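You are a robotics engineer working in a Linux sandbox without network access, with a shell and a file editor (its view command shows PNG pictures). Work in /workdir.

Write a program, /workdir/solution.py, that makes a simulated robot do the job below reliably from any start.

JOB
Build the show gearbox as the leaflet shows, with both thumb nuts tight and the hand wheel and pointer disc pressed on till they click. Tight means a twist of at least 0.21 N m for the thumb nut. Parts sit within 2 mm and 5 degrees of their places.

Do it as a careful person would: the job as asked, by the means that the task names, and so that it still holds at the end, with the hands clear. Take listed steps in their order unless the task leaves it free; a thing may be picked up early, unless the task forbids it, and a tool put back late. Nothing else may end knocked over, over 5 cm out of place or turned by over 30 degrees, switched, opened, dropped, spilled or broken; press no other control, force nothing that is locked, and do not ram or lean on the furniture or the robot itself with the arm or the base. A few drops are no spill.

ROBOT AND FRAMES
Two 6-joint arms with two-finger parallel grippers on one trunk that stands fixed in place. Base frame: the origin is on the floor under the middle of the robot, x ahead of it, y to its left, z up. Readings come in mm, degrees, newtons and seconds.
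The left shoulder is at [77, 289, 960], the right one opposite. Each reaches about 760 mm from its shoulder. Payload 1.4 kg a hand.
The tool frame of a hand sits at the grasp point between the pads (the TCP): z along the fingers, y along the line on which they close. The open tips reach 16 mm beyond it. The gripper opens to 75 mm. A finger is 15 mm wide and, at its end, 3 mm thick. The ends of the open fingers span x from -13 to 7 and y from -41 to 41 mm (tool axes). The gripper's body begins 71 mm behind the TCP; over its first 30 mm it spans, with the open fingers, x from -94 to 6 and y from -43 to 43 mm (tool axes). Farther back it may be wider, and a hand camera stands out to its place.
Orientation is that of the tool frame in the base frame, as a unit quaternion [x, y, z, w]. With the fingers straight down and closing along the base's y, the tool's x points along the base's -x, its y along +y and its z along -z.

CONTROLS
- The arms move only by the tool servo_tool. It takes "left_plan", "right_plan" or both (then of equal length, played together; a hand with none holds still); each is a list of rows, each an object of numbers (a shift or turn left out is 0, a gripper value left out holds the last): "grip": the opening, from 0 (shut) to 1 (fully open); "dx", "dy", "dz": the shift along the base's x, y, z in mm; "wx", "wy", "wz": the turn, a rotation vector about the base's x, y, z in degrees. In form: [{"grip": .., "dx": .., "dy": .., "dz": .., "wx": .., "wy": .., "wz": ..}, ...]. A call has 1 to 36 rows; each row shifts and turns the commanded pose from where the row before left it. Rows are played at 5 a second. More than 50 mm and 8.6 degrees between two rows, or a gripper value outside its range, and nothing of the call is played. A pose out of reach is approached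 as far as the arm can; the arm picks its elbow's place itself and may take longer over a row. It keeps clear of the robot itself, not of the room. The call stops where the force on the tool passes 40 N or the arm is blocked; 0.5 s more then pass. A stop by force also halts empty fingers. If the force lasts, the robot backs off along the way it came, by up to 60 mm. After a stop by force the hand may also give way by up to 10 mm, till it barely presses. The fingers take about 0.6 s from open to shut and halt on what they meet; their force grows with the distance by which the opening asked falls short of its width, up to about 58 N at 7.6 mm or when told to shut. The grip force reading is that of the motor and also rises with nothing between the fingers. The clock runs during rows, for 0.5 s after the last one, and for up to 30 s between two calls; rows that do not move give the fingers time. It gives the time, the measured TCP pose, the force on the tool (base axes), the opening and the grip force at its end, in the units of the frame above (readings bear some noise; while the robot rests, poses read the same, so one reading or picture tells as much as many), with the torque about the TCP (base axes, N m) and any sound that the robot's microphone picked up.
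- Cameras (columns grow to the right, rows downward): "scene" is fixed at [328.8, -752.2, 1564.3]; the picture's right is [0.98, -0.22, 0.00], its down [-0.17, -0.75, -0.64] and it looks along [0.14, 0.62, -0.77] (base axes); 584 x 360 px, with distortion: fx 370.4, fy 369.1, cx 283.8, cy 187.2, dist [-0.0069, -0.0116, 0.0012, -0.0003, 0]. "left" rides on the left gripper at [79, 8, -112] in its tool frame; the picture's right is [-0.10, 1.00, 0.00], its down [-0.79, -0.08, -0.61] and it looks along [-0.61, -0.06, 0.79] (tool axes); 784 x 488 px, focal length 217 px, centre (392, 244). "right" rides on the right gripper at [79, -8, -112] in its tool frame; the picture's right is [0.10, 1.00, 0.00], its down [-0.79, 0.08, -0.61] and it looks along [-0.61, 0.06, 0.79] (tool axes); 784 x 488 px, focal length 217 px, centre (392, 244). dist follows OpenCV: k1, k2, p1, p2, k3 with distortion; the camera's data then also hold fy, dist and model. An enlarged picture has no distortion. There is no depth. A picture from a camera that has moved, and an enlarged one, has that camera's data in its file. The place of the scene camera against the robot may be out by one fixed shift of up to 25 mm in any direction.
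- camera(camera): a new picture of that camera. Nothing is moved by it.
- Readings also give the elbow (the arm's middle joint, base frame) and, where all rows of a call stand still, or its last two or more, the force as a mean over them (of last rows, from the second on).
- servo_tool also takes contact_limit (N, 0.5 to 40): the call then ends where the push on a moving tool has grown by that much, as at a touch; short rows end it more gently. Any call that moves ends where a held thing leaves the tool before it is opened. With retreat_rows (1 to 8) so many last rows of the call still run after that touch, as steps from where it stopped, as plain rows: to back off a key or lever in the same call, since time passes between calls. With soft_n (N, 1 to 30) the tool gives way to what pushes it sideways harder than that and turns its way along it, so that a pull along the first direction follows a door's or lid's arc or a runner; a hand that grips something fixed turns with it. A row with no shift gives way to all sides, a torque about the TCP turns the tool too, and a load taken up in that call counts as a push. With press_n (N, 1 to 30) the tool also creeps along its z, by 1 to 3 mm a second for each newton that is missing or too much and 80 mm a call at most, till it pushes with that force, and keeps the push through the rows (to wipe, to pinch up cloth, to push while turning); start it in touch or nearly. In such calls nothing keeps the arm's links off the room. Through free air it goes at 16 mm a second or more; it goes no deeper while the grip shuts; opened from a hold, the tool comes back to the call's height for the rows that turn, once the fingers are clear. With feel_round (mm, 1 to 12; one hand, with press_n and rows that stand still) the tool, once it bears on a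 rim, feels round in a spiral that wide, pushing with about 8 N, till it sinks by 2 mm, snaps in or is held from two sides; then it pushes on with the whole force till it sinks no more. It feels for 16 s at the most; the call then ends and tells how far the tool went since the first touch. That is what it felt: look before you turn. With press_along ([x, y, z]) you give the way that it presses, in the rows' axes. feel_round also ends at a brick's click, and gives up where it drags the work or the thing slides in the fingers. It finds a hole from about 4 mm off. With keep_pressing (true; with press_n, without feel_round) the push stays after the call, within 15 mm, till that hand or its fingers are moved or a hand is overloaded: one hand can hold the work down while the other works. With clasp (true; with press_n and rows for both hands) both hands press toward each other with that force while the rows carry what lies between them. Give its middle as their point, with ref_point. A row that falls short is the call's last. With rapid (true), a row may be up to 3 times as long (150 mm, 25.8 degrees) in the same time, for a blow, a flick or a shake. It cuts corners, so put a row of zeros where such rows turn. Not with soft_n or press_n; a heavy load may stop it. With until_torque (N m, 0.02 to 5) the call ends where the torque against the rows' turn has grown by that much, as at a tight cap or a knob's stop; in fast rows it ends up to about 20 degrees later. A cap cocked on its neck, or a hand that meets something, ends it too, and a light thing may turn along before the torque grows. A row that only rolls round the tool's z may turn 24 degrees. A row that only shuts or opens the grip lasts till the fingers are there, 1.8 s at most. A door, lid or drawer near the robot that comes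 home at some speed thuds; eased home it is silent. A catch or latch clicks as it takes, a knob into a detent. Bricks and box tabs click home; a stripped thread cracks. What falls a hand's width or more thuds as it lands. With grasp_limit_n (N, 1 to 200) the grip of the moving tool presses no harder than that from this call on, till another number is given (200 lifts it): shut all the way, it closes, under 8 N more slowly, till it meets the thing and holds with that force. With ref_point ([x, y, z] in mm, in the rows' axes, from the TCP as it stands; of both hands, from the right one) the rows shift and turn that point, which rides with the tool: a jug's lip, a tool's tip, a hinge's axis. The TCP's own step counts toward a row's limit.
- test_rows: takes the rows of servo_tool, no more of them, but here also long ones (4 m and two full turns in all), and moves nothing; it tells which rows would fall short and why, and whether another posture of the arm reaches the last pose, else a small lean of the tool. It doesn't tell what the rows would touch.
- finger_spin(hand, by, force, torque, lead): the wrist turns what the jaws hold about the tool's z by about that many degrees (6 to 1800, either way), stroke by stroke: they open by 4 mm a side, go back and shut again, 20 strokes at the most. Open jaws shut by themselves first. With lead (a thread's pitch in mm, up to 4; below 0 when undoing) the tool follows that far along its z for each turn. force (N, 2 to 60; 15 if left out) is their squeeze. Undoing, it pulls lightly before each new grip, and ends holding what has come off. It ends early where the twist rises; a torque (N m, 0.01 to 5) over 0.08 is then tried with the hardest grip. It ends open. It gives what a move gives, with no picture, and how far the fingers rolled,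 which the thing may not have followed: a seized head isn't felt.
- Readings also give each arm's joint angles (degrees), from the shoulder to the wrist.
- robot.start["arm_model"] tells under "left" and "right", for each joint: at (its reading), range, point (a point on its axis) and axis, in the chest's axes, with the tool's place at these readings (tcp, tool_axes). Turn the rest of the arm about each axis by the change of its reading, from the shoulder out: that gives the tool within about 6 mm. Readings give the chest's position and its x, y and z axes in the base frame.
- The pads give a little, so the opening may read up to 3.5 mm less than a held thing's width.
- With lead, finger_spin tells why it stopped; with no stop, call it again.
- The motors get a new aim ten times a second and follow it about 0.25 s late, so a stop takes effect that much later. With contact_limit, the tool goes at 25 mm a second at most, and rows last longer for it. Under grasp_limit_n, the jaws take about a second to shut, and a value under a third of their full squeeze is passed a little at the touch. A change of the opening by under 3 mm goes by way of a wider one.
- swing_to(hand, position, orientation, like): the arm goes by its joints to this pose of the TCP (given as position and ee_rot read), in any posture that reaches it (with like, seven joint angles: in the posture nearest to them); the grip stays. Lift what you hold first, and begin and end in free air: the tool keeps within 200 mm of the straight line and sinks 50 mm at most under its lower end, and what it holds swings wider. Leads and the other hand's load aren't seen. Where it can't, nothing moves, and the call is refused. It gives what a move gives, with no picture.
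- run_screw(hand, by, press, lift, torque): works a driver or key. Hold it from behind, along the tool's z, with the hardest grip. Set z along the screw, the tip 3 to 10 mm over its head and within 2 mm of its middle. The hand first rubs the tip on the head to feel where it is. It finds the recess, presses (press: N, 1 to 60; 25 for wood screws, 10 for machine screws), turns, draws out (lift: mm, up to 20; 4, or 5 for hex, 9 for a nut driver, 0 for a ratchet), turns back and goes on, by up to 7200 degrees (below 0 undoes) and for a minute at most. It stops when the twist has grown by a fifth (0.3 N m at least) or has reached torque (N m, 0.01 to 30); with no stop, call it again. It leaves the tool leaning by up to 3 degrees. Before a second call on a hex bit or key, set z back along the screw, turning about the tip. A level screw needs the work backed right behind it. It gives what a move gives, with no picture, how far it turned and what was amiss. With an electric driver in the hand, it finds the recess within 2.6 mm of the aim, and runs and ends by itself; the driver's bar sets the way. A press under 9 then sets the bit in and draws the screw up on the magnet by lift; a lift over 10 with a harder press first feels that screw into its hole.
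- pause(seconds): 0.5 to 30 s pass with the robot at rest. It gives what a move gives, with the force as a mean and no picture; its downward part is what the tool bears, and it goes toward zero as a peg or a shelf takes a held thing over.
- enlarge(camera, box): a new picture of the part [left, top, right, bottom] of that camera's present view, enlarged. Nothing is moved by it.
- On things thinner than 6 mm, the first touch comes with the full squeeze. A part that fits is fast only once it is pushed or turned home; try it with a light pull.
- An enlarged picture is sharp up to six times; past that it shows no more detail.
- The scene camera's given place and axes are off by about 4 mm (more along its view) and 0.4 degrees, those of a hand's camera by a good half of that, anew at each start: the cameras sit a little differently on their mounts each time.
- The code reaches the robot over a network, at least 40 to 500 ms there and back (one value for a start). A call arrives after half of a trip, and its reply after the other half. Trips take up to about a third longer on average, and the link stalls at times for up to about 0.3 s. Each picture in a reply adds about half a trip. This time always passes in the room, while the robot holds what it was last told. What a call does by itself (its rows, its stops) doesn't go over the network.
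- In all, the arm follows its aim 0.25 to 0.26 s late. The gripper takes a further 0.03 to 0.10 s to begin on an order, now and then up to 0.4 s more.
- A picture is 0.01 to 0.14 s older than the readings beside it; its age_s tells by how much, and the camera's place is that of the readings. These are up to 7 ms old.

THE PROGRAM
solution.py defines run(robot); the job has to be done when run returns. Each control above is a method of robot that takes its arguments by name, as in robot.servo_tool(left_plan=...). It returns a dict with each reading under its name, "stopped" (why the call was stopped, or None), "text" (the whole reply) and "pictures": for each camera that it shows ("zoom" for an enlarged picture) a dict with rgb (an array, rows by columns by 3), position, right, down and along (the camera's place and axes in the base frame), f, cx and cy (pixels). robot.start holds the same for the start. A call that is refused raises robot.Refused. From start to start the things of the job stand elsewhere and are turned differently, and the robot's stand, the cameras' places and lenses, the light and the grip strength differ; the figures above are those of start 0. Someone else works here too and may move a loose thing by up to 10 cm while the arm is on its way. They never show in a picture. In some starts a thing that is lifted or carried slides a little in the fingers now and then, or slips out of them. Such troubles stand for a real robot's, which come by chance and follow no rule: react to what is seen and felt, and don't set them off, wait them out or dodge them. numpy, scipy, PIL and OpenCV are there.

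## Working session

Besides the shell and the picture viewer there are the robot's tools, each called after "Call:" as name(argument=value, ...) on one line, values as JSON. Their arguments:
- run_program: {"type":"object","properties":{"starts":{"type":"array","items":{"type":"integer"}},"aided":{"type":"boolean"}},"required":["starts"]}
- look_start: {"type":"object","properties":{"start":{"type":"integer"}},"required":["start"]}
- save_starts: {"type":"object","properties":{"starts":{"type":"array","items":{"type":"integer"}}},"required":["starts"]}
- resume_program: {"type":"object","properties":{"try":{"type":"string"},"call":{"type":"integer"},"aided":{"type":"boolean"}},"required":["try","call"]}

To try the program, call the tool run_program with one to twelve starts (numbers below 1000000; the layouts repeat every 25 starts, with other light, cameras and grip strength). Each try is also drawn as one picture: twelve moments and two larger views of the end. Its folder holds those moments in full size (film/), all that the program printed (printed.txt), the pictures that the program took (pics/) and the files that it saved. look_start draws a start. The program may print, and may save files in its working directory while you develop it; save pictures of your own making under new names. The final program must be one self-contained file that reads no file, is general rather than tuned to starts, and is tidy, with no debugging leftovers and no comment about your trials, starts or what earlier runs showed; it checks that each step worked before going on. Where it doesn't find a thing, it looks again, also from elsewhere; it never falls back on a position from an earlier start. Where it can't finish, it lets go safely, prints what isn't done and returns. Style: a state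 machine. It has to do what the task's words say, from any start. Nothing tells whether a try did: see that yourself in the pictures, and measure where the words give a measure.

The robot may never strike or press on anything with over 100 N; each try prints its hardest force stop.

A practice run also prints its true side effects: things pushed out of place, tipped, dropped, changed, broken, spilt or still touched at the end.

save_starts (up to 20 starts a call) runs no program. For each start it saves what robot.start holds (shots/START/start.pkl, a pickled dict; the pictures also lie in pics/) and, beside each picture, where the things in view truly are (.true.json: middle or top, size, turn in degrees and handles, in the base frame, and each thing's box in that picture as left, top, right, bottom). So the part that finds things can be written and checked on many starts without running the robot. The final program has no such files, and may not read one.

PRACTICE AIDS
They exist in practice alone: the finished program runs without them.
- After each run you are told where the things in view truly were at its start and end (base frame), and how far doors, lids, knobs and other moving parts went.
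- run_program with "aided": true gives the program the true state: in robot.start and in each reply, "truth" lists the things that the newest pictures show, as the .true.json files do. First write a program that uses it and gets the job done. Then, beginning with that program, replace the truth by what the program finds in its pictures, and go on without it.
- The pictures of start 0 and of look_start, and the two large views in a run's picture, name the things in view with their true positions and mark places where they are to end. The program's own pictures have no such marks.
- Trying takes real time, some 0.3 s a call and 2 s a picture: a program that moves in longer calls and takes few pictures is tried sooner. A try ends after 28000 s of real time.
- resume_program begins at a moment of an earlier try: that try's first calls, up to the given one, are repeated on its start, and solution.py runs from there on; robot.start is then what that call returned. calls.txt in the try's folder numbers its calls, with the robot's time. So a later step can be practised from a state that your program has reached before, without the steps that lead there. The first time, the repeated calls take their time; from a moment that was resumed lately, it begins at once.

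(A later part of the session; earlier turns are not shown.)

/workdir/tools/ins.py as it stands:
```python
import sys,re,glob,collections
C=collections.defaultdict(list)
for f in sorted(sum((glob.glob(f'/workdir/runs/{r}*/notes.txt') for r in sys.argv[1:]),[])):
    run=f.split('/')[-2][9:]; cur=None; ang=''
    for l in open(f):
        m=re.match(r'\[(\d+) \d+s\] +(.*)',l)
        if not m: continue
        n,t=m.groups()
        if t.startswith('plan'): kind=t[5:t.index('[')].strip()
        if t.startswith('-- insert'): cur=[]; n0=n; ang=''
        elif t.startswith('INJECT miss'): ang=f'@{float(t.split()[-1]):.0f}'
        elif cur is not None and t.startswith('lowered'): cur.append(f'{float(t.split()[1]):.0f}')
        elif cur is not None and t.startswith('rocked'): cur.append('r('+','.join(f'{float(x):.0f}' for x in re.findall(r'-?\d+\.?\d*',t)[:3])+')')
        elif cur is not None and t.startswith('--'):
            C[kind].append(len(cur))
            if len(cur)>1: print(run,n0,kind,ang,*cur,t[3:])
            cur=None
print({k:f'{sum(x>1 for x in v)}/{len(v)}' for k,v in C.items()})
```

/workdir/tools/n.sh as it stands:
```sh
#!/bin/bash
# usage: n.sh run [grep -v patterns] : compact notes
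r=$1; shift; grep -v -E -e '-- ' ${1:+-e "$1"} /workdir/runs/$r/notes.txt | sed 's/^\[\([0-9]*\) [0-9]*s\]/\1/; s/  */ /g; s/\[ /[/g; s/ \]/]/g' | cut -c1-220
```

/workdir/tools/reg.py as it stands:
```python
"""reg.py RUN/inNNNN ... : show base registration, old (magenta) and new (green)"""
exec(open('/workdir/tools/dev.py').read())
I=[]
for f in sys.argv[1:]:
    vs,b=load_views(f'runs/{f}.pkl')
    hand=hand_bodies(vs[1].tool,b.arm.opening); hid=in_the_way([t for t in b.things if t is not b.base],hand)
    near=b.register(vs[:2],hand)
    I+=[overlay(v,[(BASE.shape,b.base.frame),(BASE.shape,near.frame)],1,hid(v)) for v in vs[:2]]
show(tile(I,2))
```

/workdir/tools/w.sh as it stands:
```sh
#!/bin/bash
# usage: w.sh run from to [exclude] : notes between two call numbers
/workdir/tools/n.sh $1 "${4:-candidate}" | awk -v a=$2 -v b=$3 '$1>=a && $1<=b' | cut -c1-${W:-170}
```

Call:
run_program(starts=[173,198,146,149,150,131,155,163,137,159])

```text
start 173: the program ran to its end; ended at 1800 s after 1209 calls; force stops 0; side effects: none; picture: runs/025_start173/film.png
truly, at the start (base frame, mm): steel shaft middle [482.0, 104.0, 774.0], turned -54.0 degrees; steel shaft middle [505.0, 71.0, 774.0], turned -54.0 degrees; steel shaft middle [529.0, 39.0, 774.0], turned -54.0 degrees; steel shaft middle [553.0, 7.0, 774.0], turned -54.0 degrees; input pinion middle [758.0, -180.0, 772.0], turned -96.0 degrees; double gear middle [736.0, -536.0, 752.0], turned 131.0 degrees; double gear middle [435.0, 230.0, 752.0], turned 125.0 degrees; output gear middle [498.0, -472.0, 759.0], turned -170.0 degrees; short spacer middle [545.0, 197.0, 746.0], turned -115.0 degrees; short spacer middle [367.0, -153.0, 746.0], turned 158.0 degrees; long spacer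 middle [745.0, 95.0, 752.0], turned -105.0 degrees; bridge plate middle [463.0, -231.0, 755.0], turned -88.0 degrees; pillar middle [368.0, -329.0, 759.0], turned 159.0 degrees; flanged bush middle [425.0, -474.0, 747.0], turned -24.0 degrees; pillar middle [395.0, -101.0, 759.0], turned -144.0 degrees; flanged bush middle [578.0, -513.0, 747.0], turned 84.0 degrees
truly, at the end (base frame, mm): steel shaft middle [555.0, -210.0, 774.0], turned -93.0 degrees; steel shaft middle [555.0, -170.0, 774.0], turned -79.0 degrees; input pinion middle [555.0, -130.0, 788.0], turned -85.0 degrees; double gear middle [555.0, -170.0, 768.0], turned -125.0 degrees; double gear middle [555.0, -210.0, 781.0], turned 84.0 degrees; output gear middle [555.0, -250.0, 800.0], turned -146.0 degrees; short spacer middle [555.0, -210.0, 762.0], turned 171.0 degrees; short spacer middle [555.0, -170.0, 787.0], turned -156.0 degrees; long spacer middle [555.0, -250.0, 768.0], turned -120.0 degrees; bridge plate middle [555.0, -190.0, 797.0], turned -90.0 degrees; pillar middle [554.0, -298.0, 775.0], turned 86.0 degrees; flanged bush middle [555.0, -130.0, 801.0], turned 14.0 degrees; pillar middle [555.0, -82.0, 775.0], turned -163.0 degrees; flanged bush middle [555.0, -250.0, 801.0], turned 96.0 degrees; thumb nut middle [554.0, -82.0, 807.0], turned 36.0 degrees; thumb nut middle [554.0, -298.0, 807.0], turned -45.0 degrees
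short spacer: not where it was
pillar: not where it was
The gearbox is built.
steps done 22 real 4533 cpu 214 MB 305

start 198: the program ran to its end; ended at 2013 s after 1149 calls; force stops 0; side effects: none; picture: runs/025_start198/film.png
truly, at the start (base frame, mm): steel shaft middle [482.0, 104.0, 774.0], turned -54.0 degrees; steel shaft middle [505.0, 71.0, 774.0], turned -54.0 degrees; steel shaft middle [529.0, 39.0, 774.0], turned -54.0 degrees; steel shaft middle [553.0, 7.0, 774.0], turned -54.0 degrees; input pinion middle [758.0, -180.0, 772.0], turned -96.0 degrees; double gear middle [736.0, -536.0, 752.0], turned 131.0 degrees; double gear middle [435.0, 230.0, 752.0], turned 125.0 degrees; output gear middle [498.0, -472.0, 759.0], turned -170.0 degrees; short spacer middle [545.0, 197.0, 746.0], turned -115.0 degrees; short spacer middle [367.0, -153.0, 746.0], turned 158.0 degrees; long spacer middle [745.0, 95.0, 752.0], turned -105.0 degrees; bridge plate middle [463.0, -231.0, 755.0], turned -88.0 degrees; pillar middle [368.0, -329.0, 759.0], turned 159.0 degrees; flanged bush middle [425.0, -474.0, 747.0], turned -24.0 degrees; pillar middle [395.0, -101.0, 759.0], turned -144.0 degrees; flanged bush middle [578.0, -513.0, 747.0], turned 84.0 degrees
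truly, at the end (base frame, mm): steel shaft middle [555.0, -210.0, 774.0], turned -96.0 degrees; steel shaft middle [555.0, -170.0, 774.0], turned -78.0 degrees; input pinion middle [555.0, -130.0, 788.0], turned -85.0 degrees; double gear middle [555.0, -170.0, 768.0], turned -126.0 degrees; double gear middle [555.0, -210.0, 781.0], turned 85.0 degrees; output gear middle [555.0, -250.0, 800.0], turned -165.0 degrees; short spacer middle [555.0, -210.0, 762.0], turned -175.0 degrees; short spacer middle [555.0, -170.0, 787.0], turned 174.0 degrees; long spacer middle [555.0, -250.0, 768.0], turned -119.0 degrees; bridge plate middle [554.0, -190.0, 797.0], turned -90.0 degrees; pillar middle [554.0, -298.0, 775.0], turned 82.0 degrees; flanged bush middle [555.0, -130.0, 801.0], turned 15.0 degrees; pillar middle [555.0, -82.0, 775.0], turned -159.0 degrees; flanged bush middle [555.0, -250.0, 801.0], turned 112.0 degrees; thumb nut middle [555.0, -82.0, 807.0], turned 38.0 degrees; thumb nut middle [554.0, -298.0, 807.0], turned -47.0 degrees
blue double gear: the hand doesn't get there
short spacer: not where it was
bridge plate: it doesn't go in
bridge plate: it doesn't go in
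The gearbox is built.
steps done 22 real 5040 cpu 212 MB 302

start 146: the program ran to its end; ended at 1525 s after 944 calls; force stops 1, the hardest at 41 N; side effects: none; picture: runs/025_start146/film.png
truly, at the start (base frame, mm): steel shaft middle [513.0, -3.0, 774.0], turned -88.0 degrees; steel shaft middle [515.0, -43.0, 774.0], turned -88.0 degrees; steel shaft middle [517.0, -83.0, 774.0], turned -88.0 degrees; steel shaft middle [518.0, -123.0, 774.0], turned -88.0 degrees; input pinion middle [581.0, -175.0, 772.0], turned -59.0 degrees; double gear middle [252.0, -636.0, 752.0], turned 55.0 degrees; double gear middle [265.0, -22.0, 752.0], turned -86.0 degrees; output gear middle [418.0, -602.0, 759.0], turned 159.0 degrees; short spacer middle [462.0, 109.0, 746.0], turned 1.0 degrees; short spacer middle [375.0, 91.0, 746.0], turned 0.0 degrees; long spacer middle [459.0, -15.0, 752.0], turned -13.0 degrees; bridge plate middle [245.0, -285.0, 755.0], turned -89.0 degrees; pillar middle [215.0, -458.0, 759.0], turned 85.0 degrees; flanged bush middle [567.0, -466.0, 747.0], turned 49.0 degrees; pillar middle [381.0, -424.0, 759.0], turned -29.0 degrees; flanged bush middle [568.0, -354.0, 747.0], turned -170.0 degrees
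truly, at the end (base frame, mm): steel shaft middle [405.0, -260.0, 774.0], turned -105.0 degrees; input pinion middle [405.0, -180.0, 788.0], turned -51.0 degrees; double gear middle [405.0, -220.0, 768.0], turned -162.0 degrees; double gear middle [405.0, -260.0, 781.0], turned -137.0 degrees; output gear middle [405.0, -300.0, 800.0], turned -150.0 degrees; long spacer middle [405.0, -300.0, 768.0], turned -54.0 degrees; bridge plate middle [405.0, -240.0, 797.0], turned -90.0 degrees; pillar middle [404.0, -348.0, 775.0], turned 102.0 degrees; flanged bush middle [405.0, -180.0, 801.0], turned 99.0 degrees; pillar middle [405.0, -132.0, 775.0], turned 20.0 degrees; flanged bush middle [405.0, -300.0, 801.0], turned -170.0 degrees; thumb nut middle [405.0, -348.0, 807.0], turned 14.0 degrees; thumb nut middle [405.0, -132.0, 807.0], turned -16.0 degrees; hand wheel middle [405.0, -180.0, 830.0], turned 165.0 degrees; pointer disc middle [405.0, -300.0, 819.0], turned 55.0 degrees; t-handle hex key middle [450.0, 363.0, 801.0], turned 0.0 degrees
pillar: not where it was
The gearbox is built.
steps done 22 real 4292 cpu 131 MB 299

start 149: the program ran to its end; ended at 1544 s after 870 calls; force stops 0; side effects: none; picture: runs/025_start149/film.png
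truly, at the start (base frame, mm): steel shaft middle [481.0, 58.0, 774.0], turned -90.0 degrees; steel shaft middle [481.0, 18.0, 774.0], turned -90.0 degrees; steel shaft middle [481.0, -22.0, 774.0], turned -90.0 degrees; steel shaft middle [482.0, -62.0, 774.0], turned -90.0 degrees; input pinion middle [407.0, 11.0, 772.0], turned -71.0 degrees; double gear middle [297.0, -508.0, 752.0], turned -148.0 degrees; double gear middle [318.0, 40.0, 752.0], turned 84.0 degrees; output gear middle [367.0, -633.0, 759.0], turned -178.0 degrees; short spacer middle [330.0, -179.0, 746.0], turned -116.0 degrees; short spacer middle [302.0, -23.0, 746.0], turned -50.0 degrees; long spacer middle [402.0, 60.0, 752.0], turned -111.0 degrees; bridge plate middle [240.0, -182.0, 755.0], turned -96.0 degrees; pillar middle [397.0, -443.0, 759.0], turned -133.0 degrees; pillar middle [494.0, -428.0, 759.0], turned -112.0 degrees; flanged bush middle [538.0, -300.0, 747.0], turned -147.0 degrees; thumb nut middle [561.0, 49.0, 747.0], turned 141.0 degrees
truly, at the end (base frame, mm): steel shaft middle [405.0, -260.0, 774.0], turned -122.0 degrees; steel shaft middle [405.0, -220.0, 774.0], turned -104.0 degrees; input pinion middle [405.0, -181.0, 788.0], turned -98.0 degrees; double gear middle [405.0, -220.0, 768.0], turned -18.0 degrees; double gear middle [405.0, -260.0, 781.0], turned 43.0 degrees; output gear middle [405.0, -300.0, 800.0], turned -125.0 degrees; bridge plate middle [405.0, -240.0, 797.0], turned -90.0 degrees; pillar middle [405.0, -132.0, 775.0], turned -87.0 degrees; flanged bush middle [405.0, -300.0, 801.0], turned 160.0 degrees; pillar middle [404.0, -348.0, 775.0], turned -173.0 degrees; flanged bush middle [405.0, -180.0, 801.0], turned -131.0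 degrees; thumb nut middle [405.0, -132.0, 807.0], turned 84.0 degrees; thumb nut middle [404.0, -348.0, 807.0], turned -138.0 degrees; hand wheel middle [405.0, -180.0, 830.0], turned -44.0 degrees; pointer disc middle [405.0, -300.0, 819.0], turned 39.0 degrees; t-handle hex key middle [450.0, 363.0, 801.0], turned 0.0 degrees
The gearbox is built.
steps done 22 real 4359 cpu 120 MB 299

start 150: the program ran to its end; ended at 1587 s after 928 calls; force stops 0; side effects: none; picture: runs/025_start150/film.png
truly, at the start (base frame, mm): steel shaft middle [525.0, 181.0, 774.0], turned -100.0 degrees; steel shaft middle [518.0, 142.0, 774.0], turned -100.0 degrees; steel shaft middle [511.0, 103.0, 774.0], turned -100.0 degrees; steel shaft middle [503.0, 63.0, 774.0], turned -100.0 degrees; input pinion middle [602.0, 95.0, 772.0], turned 93.0 degrees; double gear middle [603.0, -136.0, 752.0], turned 166.0 degrees; double gear middle [402.0, 268.0, 752.0], turned -122.0 degrees; output gear middle [344.0, -463.0, 759.0], turned -119.0 degrees; short spacer middle [606.0, -10.0, 746.0], turned -148.0 degrees; short spacer middle [701.0, 115.0, 746.0], turned 83.0 degrees; long spacer middle [402.0, 75.0, 752.0], turned 120.0 degrees; bridge plate middle [299.0, -217.0, 755.0], turned -100.0 degrees; pillar middle [469.0, -304.0, 759.0], turned 117.0 degrees; flanged bush middle [351.0, -47.0, 747.0], turned 76.0 degrees; pillar middle [482.0, -426.0, 759.0], turned 78.0 degrees; flanged bush middle [496.0, -371.0, 747.0], turned 105.0 degrees
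truly, at the end (base frame, mm): steel shaft middle [454.0, -120.0, 774.0], turned -141.0 degrees; steel shaft middle [454.0, -160.0, 774.0], turned -124.0 degrees; input pinion middle [455.0, -79.0, 788.0], turned 75.0 degrees; double gear middle [454.0, -120.0, 768.0], turned -143.0 degrees; double gear middle [454.0, -160.0, 781.0], turned -164.0 degrees; output gear middle [455.0, -200.0, 800.0], turned -50.0 degrees; short spacer middle [454.0, -120.0, 787.0], turned 79.0 degrees; long spacer middle [455.0, -200.0, 768.0], turned 86.0 degrees; bridge plate middle [455.0, -140.0, 797.0], turned -90.0 degrees; pillar middle [454.0, -31.0, 775.0], turned 149.0 degrees; flanged bush middle [455.0, -80.0, 801.0], turned 61.0 degrees; pillar middle [454.0, -247.0, 775.0], turned -180.0 degrees; flanged bush middle [455.0, -200.0, 801.0], turned 132.0 degrees; thumb nut middle [454.0, -32.0, 807.0], turned -59.0 degrees; thumb nut middle [454.0, -248.0, 807.0], turned -127.0 degrees; hand wheel middle [455.0, -80.0, 830.0], turned 149.0 degrees
hand wheel: not where it was
The gearbox is built.
steps done 22 real 4296 cpu 199 MB 302

start 131: the program ran to its end; ended at 1712 s after 955 calls; force stops 0; side effects: none; picture: runs/025_start131/film.png
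truly, at the start (base frame, mm): steel shaft middle [507.0, 194.0, 774.0], turned -72.0 degrees; steel shaft middle [519.0, 155.0, 774.0], turned -72.0 degrees; steel shaft middle [532.0, 117.0, 774.0], turned -72.0 degrees; steel shaft middle [544.0, 79.0, 774.0], turned -72.0 degrees; input pinion middle [367.0, 83.0, 772.0], turned 107.0 degrees; double gear middle [371.0, -476.0, 752.0], turned -46.0 degrees; double gear middle [377.0, 294.0, 752.0], turned -1.0 degrees; output gear middle [627.0, -315.0, 759.0], turned -100.0 degrees; short spacer middle [346.0, 156.0, 746.0], turned 142.0 degrees; short spacer middle [452.0, 147.0, 746.0], turned 151.0 degrees; long spacer middle [601.0, -90.0, 752.0], turned 147.0 degrees; bridge plate middle [357.0, -87.0, 755.0], turned -102.0 degrees; pillar middle [431.0, -168.0, 759.0], turned -77.0 degrees; flanged bush middle [404.0, -404.0, 747.0], turned 78.0 degrees; pillar middle [656.0, -114.0, 759.0], turned 66.0 degrees; flanged bush middle [551.0, -404.0, 747.0], turned 15.0 degrees
truly, at the end (base frame, mm): steel shaft middle [505.0, -70.0, 774.0], turned -102.0 degrees; steel shaft middle [505.0, -110.0, 774.0], turned -103.0 degrees; input pinion middle [505.0, -29.0, 788.0], turned 85.0 degrees; double gear middle [505.0, -70.0, 768.0], turned 76.0 degrees; double gear middle [506.0, -110.0, 781.0], turned -37.0 degrees; output gear middle [506.0, -150.0, 800.0], turned -83.0 degrees; short spacer middle [505.0, -110.0, 762.0], turned 111.0 degrees; short spacer middle [505.0, -70.0, 787.0], turned 136.0 degrees; long spacer middle [505.0, -150.0, 768.0], turned 145.0 degrees; bridge plate middle [505.0, -90.0, 797.0], turned -90.0 degrees; pillar middle [505.0, 19.0, 775.0], turned -78.0 degrees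; flanged bush middle [506.0, -149.0, 801.0], turned 127.0 degrees; pillar middle [504.0, -198.0, 775.0], turned 99.0 degrees; flanged bush middle [506.0, -29.0, 801.0], turned 59.0 degrees; thumb nut middle [505.0, 18.0, 807.0], turned -121.0 degrees; thumb nut middle [505.0, -198.0, 807.0], turned -74.0 degrees
The gearbox is built.
steps done 22 real 4781 cpu 166 MB 307

start 155: the program ran to its end; ended at 1403 s after 891 calls; force stops 0; side effects: none; picture: runs/025_start155/film.png
truly, at the start (base frame, mm): steel shaft middle [514.0, 78.0, 774.0], turned -62.0 degrees; steel shaft middle [533.0, 42.0, 774.0], turned -62.0 degrees; steel shaft middle [552.0, 7.0, 774.0], turned -62.0 degrees; steel shaft middle [570.0, -28.0, 774.0], turned -62.0 degrees; input pinion middle [204.0, -184.0, 772.0], turned 89.0 degrees; double gear middle [411.0, -377.0, 752.0], turned -146.0 degrees; double gear middle [433.0, 122.0, 752.0], turned -139.0 degrees; output gear middle [248.0, -551.0, 759.0], turned -29.0 degrees; short spacer middle [306.0, 12.0, 746.0], turned 20.0 degrees; short spacer middle [278.0, -50.0, 746.0], turned -15.0 degrees; long spacer middle [516.0, 184.0, 752.0], turned -23.0 degrees; bridge plate middle [273.0, -211.0, 755.0], turned -93.0 degrees; pillar middle [406.0, -18.0, 759.0], turned 61.0 degrees; flanged bush middle [281.0, -461.0, 747.0], turned 90.0 degrees; pillar middle [229.0, -39.0, 759.0], turned 22.0 degrees; flanged bush middle [475.0, -471.0, 747.0], turned -161.0 degrees
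truly, at the end (base frame, mm): steel shaft middle [405.0, -250.0, 774.0], turned -86.0 degrees; steel shaft middle [404.0, -210.0, 774.0], turned -90.0 degrees; steel shaft middle [404.0, -170.0, 774.0], turned -90.0 degrees; input pinion middle [404.0, -130.0, 788.0], turned 123.0 degrees; double gear middle [404.0, -170.0, 768.0], turned -49.0 degrees; double gear middle [405.0, -210.0, 781.0], turned -179.0 degrees; output gear middle [405.0, -250.0, 800.0], turned 59.0 degrees; short spacer middle [404.0, -210.0, 762.0], turned -63.0 degrees; long spacer middle [405.0, -250.0, 768.0], turned -67.0 degrees; bridge plate middle [404.0, -190.0, 797.0], turned -90.0 degrees; pillar middle [404.0, -298.0, 775.0], turned -37.0 degrees; flanged bush middle [405.0, -130.0, 801.0], turned -177.0 degrees; pillar middle [404.0, -82.0, 775.0], turned -22.0 degrees; flanged bush middle [404.0, -250.0, 801.0], turned -99.0 degrees; thumb nut middle [404.0, -82.0, 807.0], turned 40.0 degrees; thumb nut middle [404.0, -298.0, 807.0], turned -102.0 degrees
shaft: it doesn't go in
input pinion: the hand doesn't get there
The gearbox is built.
steps done 22 real 4206 cpu 129 MB 307

start 163: the program ran to its end; ended at 1892 s after 1002 calls; force stops 0; side effects: none; picture: runs/025_start163/film.png
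truly, at the start (base frame, mm): steel shaft middle [435.0, 309.0, 774.0], turned -92.0 degrees; steel shaft middle [434.0, 269.0, 774.0], turned -92.0 degrees; steel shaft middle [432.0, 229.0, 774.0], turned -92.0 degrees; steel shaft middle [431.0, 189.0, 774.0], turned -92.0 degrees; input pinion middle [336.0, 288.0, 772.0], turned -35.0 degrees; double gear middle [431.0, -253.0, 752.0], turned 144.0 degrees; double gear middle [525.0, -51.0, 752.0], turned -145.0 degrees; output gear middle [318.0, -285.0, 759.0], turned 57.0 degrees; short spacer middle [323.0, 166.0, 746.0], turned 10.0 degrees; short spacer middle [254.0, 374.0, 746.0], turned 18.0 degrees; long spacer middle [272.0, 315.0, 752.0], turned -46.0 degrees; bridge plate middle [243.0, -21.0, 755.0], turned -78.0 degrees; pillar middle [589.0, -368.0, 759.0], turned 120.0 degrees; flanged bush middle [324.0, -6.0, 747.0], turned 120.0 degrees; pillar middle [308.0, -391.0, 759.0], turned 46.0 degrees; flanged bush middle [256.0, -389.0, 747.0], turned 25.0 degrees
truly, at the end (base frame, mm): steel shaft middle [404.0, -60.0, 774.0], turned -135.0 degrees; steel shaft middle [404.0, -20.0, 774.0], turned -120.0 degrees; input pinion middle [405.0, 19.0, 788.0], turned -78.0 degrees; double gear middle [404.0, -20.0, 768.0], turned -148.0 degrees; double gear middle [404.0, -60.0, 781.0], turned -129.0 degrees; output gear middle [405.0, -100.0, 800.0], turned 51.0 degrees; long spacer middle [405.0, -100.0, 768.0], turned -88.0 degrees; bridge plate middle [405.0, -40.0, 797.0], turned -90.0 degrees; pillar middle [403.0, -148.0, 775.0], turned -156.0 degrees; flanged bush middle [405.0, 20.0, 801.0], turned 104.0 degrees; pillar middle [405.0, 68.0, 775.0], turned 140.0 degrees; flanged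 bush middle [405.0, -100.0, 801.0], turned 162.0 degrees; thumb nut middle [404.0, -148.0, 807.0], turned 6.0 degrees; thumb nut middle [405.0, 68.0, 807.0], turned -91.0 degrees; hand wheel middle [405.0, 20.0, 830.0], turned -105.0 degrees; pointer disc middle [405.0, -100.0, 819.0], turned -142.0 degrees
bridge plate: it doesn't go in
bridge plate: it doesn't go in
thumb nut: not where it was
The gearbox is built.
steps done 22 real 4903 cpu 134 MB 308

start 137: the program ran to its end; ended at 1419 s after 899 calls; force stops 0; side effects: none; picture: runs/025_start137/film.png
truly, at the start (base frame, mm): steel shaft middle [490.0, 220.0, 774.0], turned -109.0 degrees; steel shaft middle [477.0, 182.0, 774.0], turned -109.0 degrees; steel shaft middle [464.0, 144.0, 774.0], turned -109.0 degrees; steel shaft middle [451.0, 106.0, 774.0], turned -109.0 degrees; input pinion middle [417.0, -21.0, 772.0], turned 167.0 degrees; double gear middle [378.0, -303.0, 752.0], turned -2.0 degrees; double gear middle [348.0, 239.0, 752.0], turned -129.0 degrees; output gear middle [368.0, -416.0, 759.0], turned 154.0 degrees; short spacer middle [561.0, 107.0, 746.0], turned -40.0 degrees; short spacer middle [475.0, 321.0, 746.0], turned -135.0 degrees; long spacer middle [311.0, 117.0, 752.0], turned 111.0 degrees; bridge plate middle [343.0, -61.0, 755.0], turned -80.0 degrees; pillar middle [545.0, -460.0, 759.0], turned -122.0 degrees; flanged bush middle [606.0, -263.0, 747.0], turned -178.0 degrees; pillar middle [458.0, -395.0, 759.0], turned 78.0 degrees; flanged bush middle [633.0, -80.0, 747.0], turned 90.0 degrees
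truly, at the end (base frame, mm): steel shaft middle [504.0, -70.0, 774.0], turned -136.0 degrees; steel shaft middle [504.0, -110.0, 774.0], turned -136.0 degrees; input pinion middle [505.0, -29.0, 788.0], turned 161.0 degrees; double gear middle [504.0, -70.0, 768.0], turned 86.0 degrees; double gear middle [504.0, -110.0, 781.0], turned 178.0 degrees; output gear middle [504.0, -150.0, 800.0], turned -178.0 degrees; short spacer middle [504.0, -70.0, 787.0], turned -42.0 degrees; short spacer middle [504.0, -110.0, 762.0], turned -166.0 degrees; long spacer middle [504.0, -150.0, 768.0], turned 67.0 degrees; bridge plate middle [505.0, -89.0, 797.0], turned -90.0 degrees; pillar middle [503.0, -198.0, 775.0], turned -22.0 degrees; flanged bush middle [504.0, -150.0, 801.0], turned -167.0 degrees; pillar middle [505.0, 18.0, 775.0], turned 112.0 degrees; flanged bush middle [505.0, -29.0, 801.0], turned 62.0 degrees; thumb nut middle [504.0, -198.0, 807.0], turned 71.0 degrees; thumb nut middle [505.0, 18.0, 807.0], turned 4.0 degrees
The gearbox is built.
steps done 22 real 4142 cpu 174 MB 306

start 159: the program ran to its end; ended at 1286 s after 861 calls; force stops 0; side effects: none; picture: runs/025_start159/film.png
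truly, at the start (base frame, mm): steel shaft middle [505.0, 94.0, 774.0], turned -106.0 degrees; steel shaft middle [494.0, 55.0, 774.0], turned -106.0 degrees; steel shaft middle [483.0, 17.0, 774.0], turned -106.0 degrees; steel shaft middle [472.0, -22.0, 774.0], turned -106.0 degrees; input pinion middle [644.0, -120.0, 772.0], turned 80.0 degrees; double gear middle [561.0, -316.0, 752.0], turned -15.0 degrees; double gear middle [665.0, 15.0, 752.0], turned 17.0 degrees; output gear middle [514.0, -456.0, 759.0], turned 33.0 degrees; short spacer middle [567.0, 80.0, 746.0], turned 32.0 degrees; short spacer middle [266.0, 42.0, 746.0], turned 161.0 degrees; long spacer middle [387.0, 160.0, 752.0], turned -143.0 degrees; bridge plate middle [362.0, -214.0, 755.0], turned -91.0 degrees; pillar middle [310.0, -431.0, 759.0], turned -65.0 degrees; flanged bush middle [284.0, -206.0, 747.0], turned 5.0 degrees; pillar middle [571.0, -541.0, 759.0], turned 24.0 degrees; flanged bush middle [645.0, -258.0, 747.0], turned 89.0 degrees
truly, at the end (base frame, mm): steel shaft middle [454.0, -250.0, 774.0], turned -137.0 degrees; steel shaft middle [455.0, -210.0, 774.0], turned -136.0 degrees; steel shaft middle [455.0, -170.0, 774.0], turned -125.0 degrees; input pinion middle [455.0, -130.0, 788.0], turned 81.0 degrees; double gear middle [455.0, -170.0, 768.0], turned 77.0 degrees; double gear middle [455.0, -210.0, 781.0], turned -23.0 degrees; output gear middle [454.0, -250.0, 800.0], turned 63.0 degrees; short spacer middle [455.0, -170.0, 787.0], turned 17.0 degrees; long spacer middle [454.0, -250.0, 768.0], turned 173.0 degrees; bridge plate middle [455.0, -190.0, 797.0], turned -90.0 degrees; pillar middle [455.0, -82.0, 775.0], turned -10.0 degrees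; flanged bush middle [455.0, -250.0, 801.0], turned -27.0 degrees; pillar middle [454.0, -298.0, 775.0], turned 123.0 degrees; flanged bush middle [455.0, -130.0, 801.0], turned 105.0 degrees; thumb nut middle [454.0, -298.0, 807.0], turned 21.0 degrees; thumb nut middle [455.0, -82.0, 807.0], turned 102.0 degrees
The gearbox is built.
steps done 22 real 3988 cpu 141 MB 302
```

```bash
cd /workdir; python3 tools/ins.py 025 | cut -c1-400; grep -n "STOP" runs/025*/notes.txt | grep -v "torque\|twist" | cut -c1-250 | head; for s in 198 163; do a=$(grep -m1 "plan bridge" runs/025_start$s/notes.txt | sed 's/^\[\([0-9]*\).*/\1/'); b=$(grep -m1 "step 14" runs/025_start$s/notes.txt | sed 's/^\[\([0-9]*\).*/\1/'); tools/w.sh 025_start$s $a $b 'home|down'; done
```

```text
131 121 shaft  10 -1 release
131 156 shaft  8 8 9 -1 release
131 211 shaft  9 -1 release
131 578 bush  5 5 5 -1 release
137 97 shaft  11 10 -0 release
146 505 bridge plate  18 19 18 4 -1 release
149 99 shaft  10 -0 release
149 159 shaft  11 -1 release
149 511 bush  5 4 -1 release
150 472 bush  4 -1 release
159 242 input pinion  47 -0 release
163 122 shaft  10 -1 release
163 245 input pinion  47 -0 release
163 460 bridge plate  20 24 carry
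163 499 bridge plate  18 18 17 -1 release
163 578 bush  5 -1 release
173 170 shaft  10 -1 release
173 207 shaft  10 11 10 10 -0 release
173 541 short spacer  20 -1 release
173 723 bridge plate  18 17 17 18 -1 release
173 819 bush  5 -1 release
198 197 shaft  10 10 10 11 -1 release
198 513 yellow double gear  17 -0 release
198 676 bridge plate  18 18 23 carry
198 734 bush  13 -1 release
{'shaft': '10/41', 'short spacer': '1/20', 'long spacer': '0/10', 'input pinion': '2/10', 'blue double gear': '0/10', 'yellow double gear': '1/10', 'output gear': '0/10', 'pillar': '0/20', 'bridge plate': '5/14', 'bush': '6/20', 'thumb nut': '0/20', 'hand wheel': '0/10', 'pointer disc': '0/10'}
runs/025_start146/notes.txt:859:[906 4152s]   ! servo_tool STOP stopped in row 11 (right hand): the force on the tool passed its limit at 41 N (the readings are from after the stop); the commanded pose is now the measured one
649 register right [0.11 0.11 0.23] [0.03 0.05 -0.05] 0.89
649 register left [-1.35 1.52 -0.83] [-0.03 0.03 -0.02] 0.71
649 verify [0.24 0.14 -0.03 0.12 0.08 0.06] 0.97
649 === step 13
649 plan bridge plate [456.57 -242.76 755.04] right [-268.76 12.] [88.84 12.02] 6.55 
651 hover [0.12 -1.16 0.13 0.08 0.04 0.02] 0.89
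656 grasp 35.5 52.4 [-1.01 -0.07 1.25] [0.41 -0.35 -0.43 0.11 0. -0.27]
658 carried 35.5 [-2. -0.76 1.49] [13.72 -13.38 26.1]
661 register right [1.76 -0.19 0.08] [0.01 -0.07 -0.02] 1.0
661 register left [-2.86 1.3 -1.17] [-0.05 0.09 -0.01] 0.69
661 in hand [-0.1 0.73 0.03 0.57 0.44 -0.03] 0.85 slid [-0.1 0.73 0.03 0.57 0.44 -0.03] 0.85
668 lowered 22.79 19.0
670 SETBACK bridge plate it doesn't go in
672 carried 35.5 [7.03 1.48 4.58] [14.78 -10.96 26.38]
675 register right [1.17 0.2 0.35] [0.04 0.01 -0.07] 1.0
675 register left [-3.94 1.02 -1.57] [-0.08 0.07 0.07] 0.69
675 in hand [0.05 0.06 0.02 0.56 0.06 -0.08] 0.87 slid [0.05 0.06 0.02 0.56 0.06 -0.08] 0.87
680 lowered 18.04 19.0
689 lowered 18.5 19.0
697 lowered 23.46 19.0
699 SETBACK bridge plate it doesn't go in
701 carried 35.5 [-6.44 -0.83 -0.52] [20.64 -8.6 26.13]
704 register right [-0.92 -0.98 -0.12] [-0.06 0.05 0.03] 0.94
704 register left [-2.71 0.58 -1.71] [0.07 -0. 0.09] 0.71
704 in hand [0.01 -0.03 0.06 0.27 0.14 -0.04] 0.87 slid [0.01 -0.03 0.06 0.27 0.14 -0.04] 0.87
714 lowered -0.67 19.0
720 register right [-2.2 0.36 -0.22] [0.06 -0.02 0.03] 0.95
720 register left [-0.93 1.32 -1.2] [-0.02 0.05 0.05] 0.65
720 verify [0.56 0.05 0.13 -0.01 -0.16 0.06] 0.89
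720 === step 14
720 plan bush [413.37 -486.31 746.77] right [-27.79 20.] [14.82 19.97] 2.72 
446 register right [0.09 -0.48 -0.25] [0.15 0. -0.03] 0.84
446 register left [-1.31 0.25 -0.95] [-0.02 -0.03 -0.05] 0.62
446 verify [-0.31 0.23 0.12 -0.04 0. 0.31] 0.98
446 === step 13
446 plan bridge plate [231.87 -19.77 755.01] left [-76.9 12.] [-89.33 12.14] 2.96 
449 hover [0.55 -1.23 0.48 0.01 -0. 0.05] 0.79
454 grasp 35.4 55.2 [0.13 0.46 0.91] [-0.17 0.19 -0.17 -0.14 0.02 0.]
456 carried 35.1 [-6.75 5.14 -2.25] [67.32 -1.99 22.16]
459 register left [2.54 -3.57 -0.26] [-0.21 -0.12 0.16] 0.51
459 register right [-3.13 2.74 0.5] [-0.04 0.11 -0.12] 0.7
459 in hand [0.1 1.31 -4.12 -0.95 0.3 -0.55] 0.56 slid [-0.07 0.6 -5.2 -0.96 -0.36 -0.55] 0.83
466 lowered 19.53 19.0
476 lowered 24.3 19.0
479 SETBACK bridge plate it doesn't go in
481 carried 35.1 [-3.82 2.98 -1.64] [57.48 9.11 8.99]
484 register left [-0.12 -1.18 0.2] [0.02 0. 0.03] 0.58
484 register right [-3.3 3.63 0.58] [-0.08 0.09 -0.14] 0.71
484 in hand [-0.04 -0.33 -0.28 0.73 0.31 0.] 0.82 slid [-0.04 -0.33 -0.28 0.73 0.31 0.] 0.82
491 lowered 25.27 19.0
493 SETBACK bridge plate it doesn't go in
495 carried 35.1 [-6.76 5.4 -2.12] [60.44 6.99 16.49]
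498 register left [-0.32 2.05 0.64] [-0.07 0.02 0.04] 0.83
498 register right [-2.84 2.02 -0.29] [0.02 0.08 -0.15] 0.7
498 in hand [0.08 0.29 0.34 -0. -0.03 0.06] 0.84 slid [0.08 0.29 0.34 -0. -0.03 0.06] 0.84
504 lowered 18.34 19.0
511 lowered 17.52 19.0
521 lowered 17.17 19.0
532 lowered -1.49 19.0
538 register left [-2.18 1.1 -0.11] [0.08 0.04 -0.18] 0.84
538 register right [-0.67 1.17 -0.03] [-0.06 0.02 0.06] 0.73
538 verify [0.38 -0.17 0.21 -0.03 -0.01 0.03] 0.89
538 === step 14
538 plan bush [312.21 -3.5 746.61] left [-30.26 12.] [-44.38 12.1] 2.35 
```

```bash
cd /workdir && export OMP_NUM_THREADS=1; for s in 131 137 146 149 150 155 159 163 173 198; do a=$(grep -m1 "plan bridge" runs/025_start$s/notes.txt | sed 's/^\[\([0-9]*\).*/\1/'); b=$(grep -m1 "step 14" runs/025_start$s/notes.txt | sed 's/^\[\([0-9]*\).*/\1/'); echo "## $s"; tools/w.sh 025_start$s $((a+1)) $b 'home|down|grasp|hover|===|plan|lowered|verify' | head -4; done; sed -i 's/for v in vs\[:2\]\]/for v in (vs[:1] if os.environ.get("ONE") else vs[:2])]/' tools/reg.py; ONE=1 python3 tools/reg.py 025_start198/in0661 025_start163/in0459 025_start146/in0504 025_start173/in0722
```

```text
## 131
515 carried 35.3 [-5.7 -1.91 -1.27] [31.07 -14.08 18.72]
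518 register right [0.85 -0.7 0.25] [-0.08 -0. -0.21] 0.9
518 register left [-0.84 1.65 -0.95] [0.12 0.06 0.1] 0.74
518 in hand [-0.09 -0.11 -0.38 0.07 0.08 0.15] 0.88 slid [-0.09 -0.11 -0.38 0.07 0.08 0.15] 0.88
## 137
468 carried 35.2 [-0.93 -0.03 -1.91] [32.71 -13.84 12.99]
471 register right [0.46 0.65 -0.08] [-0.12 0.03 0.06] 0.84
471 register left [-0.99 2.06 -1.4] [0.07 0.1 -0.01] 0.65
471 in hand [-0.09 -1.01 -0.41 0.01 0.61 -0.16] 0.83 slid [-0.09 -1.01 -0.41 0.01 0.61 -0.16] 0.83
## 146
501 carried 35.3 [1.74 -2.14 -1.8] [50.27 23.14 11.82]
504 register left [0.85 -0.96 0.24] [-0.02 0.1 -0.11] 0.8
504 register right [-0.31 0.67 -0.48] [-0.15 -0.1 0.07] 0.66
504 in hand [-0.11 0.58 -0.38 0.23 0.18 -0.17] 0.85 slid [-0.11 0.58 -0.38 0.23 0.18 -0.17] 0.85
## 149
452 carried 35.5 [0.81 0.51 -0.32] [65.99 2.13 17.4]
455 register right [-1.27 -0.14 0.01] [0.02 0.04 -0.14] 0.92
455 register left [2.49 2.3 -1.09] [0.14 -0.04 0.28] 0.7
455 in hand [0.01 -0.28 -0.32 0.08 -0.23 -0.08] 0.87 slid [0.01 -0.28 -0.32 0.08 -0.23 -0.08] 0.87
## 150
440 carried 35.4 [-0.66 -0.07 -1.] [70.15 0.45 14.23]
443 register right [0.78 -0.99 -0.2] [-0.13 -0.11 -0.01] 0.93
443 register left [-0.79 0.45 -1.19] [0.01 0.06 0.06] 0.62
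443 in hand [-0.01 -0.4 -0.26 -0.1 0.15 -0.04] 0.84 slid [-0.01 -0.4 -0.26 -0.1 0.15 -0.04] 0.84
## 155
477 carried 35.4 [0.2 -0.13 -0.3] [68.2 -1.62 15.44]
480 register right [1.39 -1.71 0.13] [0.05 -0.13 -0.13] 0.93
480 register left [-1.33 0.97 -0.35] [0.06 0.05 -0.07] 0.67
480 in hand [0.05 0.86 -0.28 -0.19 0.23 0.24] 0.85 slid [0.05 0.86 -0.28 -0.19 0.23 0.24] 0.85
## 159
453 carried 35.4 [0.58 0.31 -0.45] [69.16 1. 18.15]
456 register right [0.28 -0.05 -0.04] [-0.12 -0.06 0.04] 0.91
456 register left [-0.86 1.85 -1.04] [-0.01 0.07 -0.05] 0.67
456 in hand [0.01 0.23 -0.06 0.17 0.34 -0.18] 0.81 slid [0.01 0.23 -0.06 0.17 0.34 -0.18] 0.81
## 163
456 carried 35.1 [-6.75 5.14 -2.25] [67.32 -1.99 22.16]
459 register left [2.54 -3.57 -0.26] [-0.21 -0.12 0.16] 0.51
459 register right [-3.13 2.74 0.5] [-0.04 0.11 -0.12] 0.7
459 in hand [0.1 1.31 -4.12 -0.95 0.3 -0.55] 0.56 slid [-0.07 0.6 -5.2 -0.96 -0.36 -0.55] 0.83
## 173
719 carried 35.3 [2.25 -0.06 5.11] [12.78 -13.99 26.63]
722 register right [3.36 1.94 0.3] [0.13 -0.09 0.04] 1.0
722 register left [-4.06 0.46 -1.93] [-0.05 0.11 0.02] 0.68
722 in hand [-0. -0.94 -0.42 0.84 0.25 -0.] 0.85 slid [-0. -0.94 -0.42 0.84 0.25 -0.] 0.85
## 198
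658 carried 35.5 [-2. -0.76 1.49] [13.72 -13.38 26.1]
661 register right [1.76 -0.19 0.08] [0.01 -0.07 -0.02] 1.0
661 register left [-2.86 1.3 -1.17] [-0.05 0.09 -0.01] 0.69
661 in hand [-0.1 0.73 0.03 0.57 0.44 -0.03] 0.85 slid [-0.1 0.73 0.03 0.57 0.44 -0.03] 0.85
register right [ 1.76 -0.19  0.08] [ 0.01 -0.07 -0.02] 0.9994533948285489
register left [ 2.54 -3.57 -0.26] [-0.21 -0.12  0.16] 0.5139110666950036
register left [ 0.85 -0.96  0.24] [-0.02  0.1  -0.11] 0.7959889181656763
register right [3.36 1.94 0.3 ] [ 0.13 -0.09  0.04] 0.9997238442609137
```

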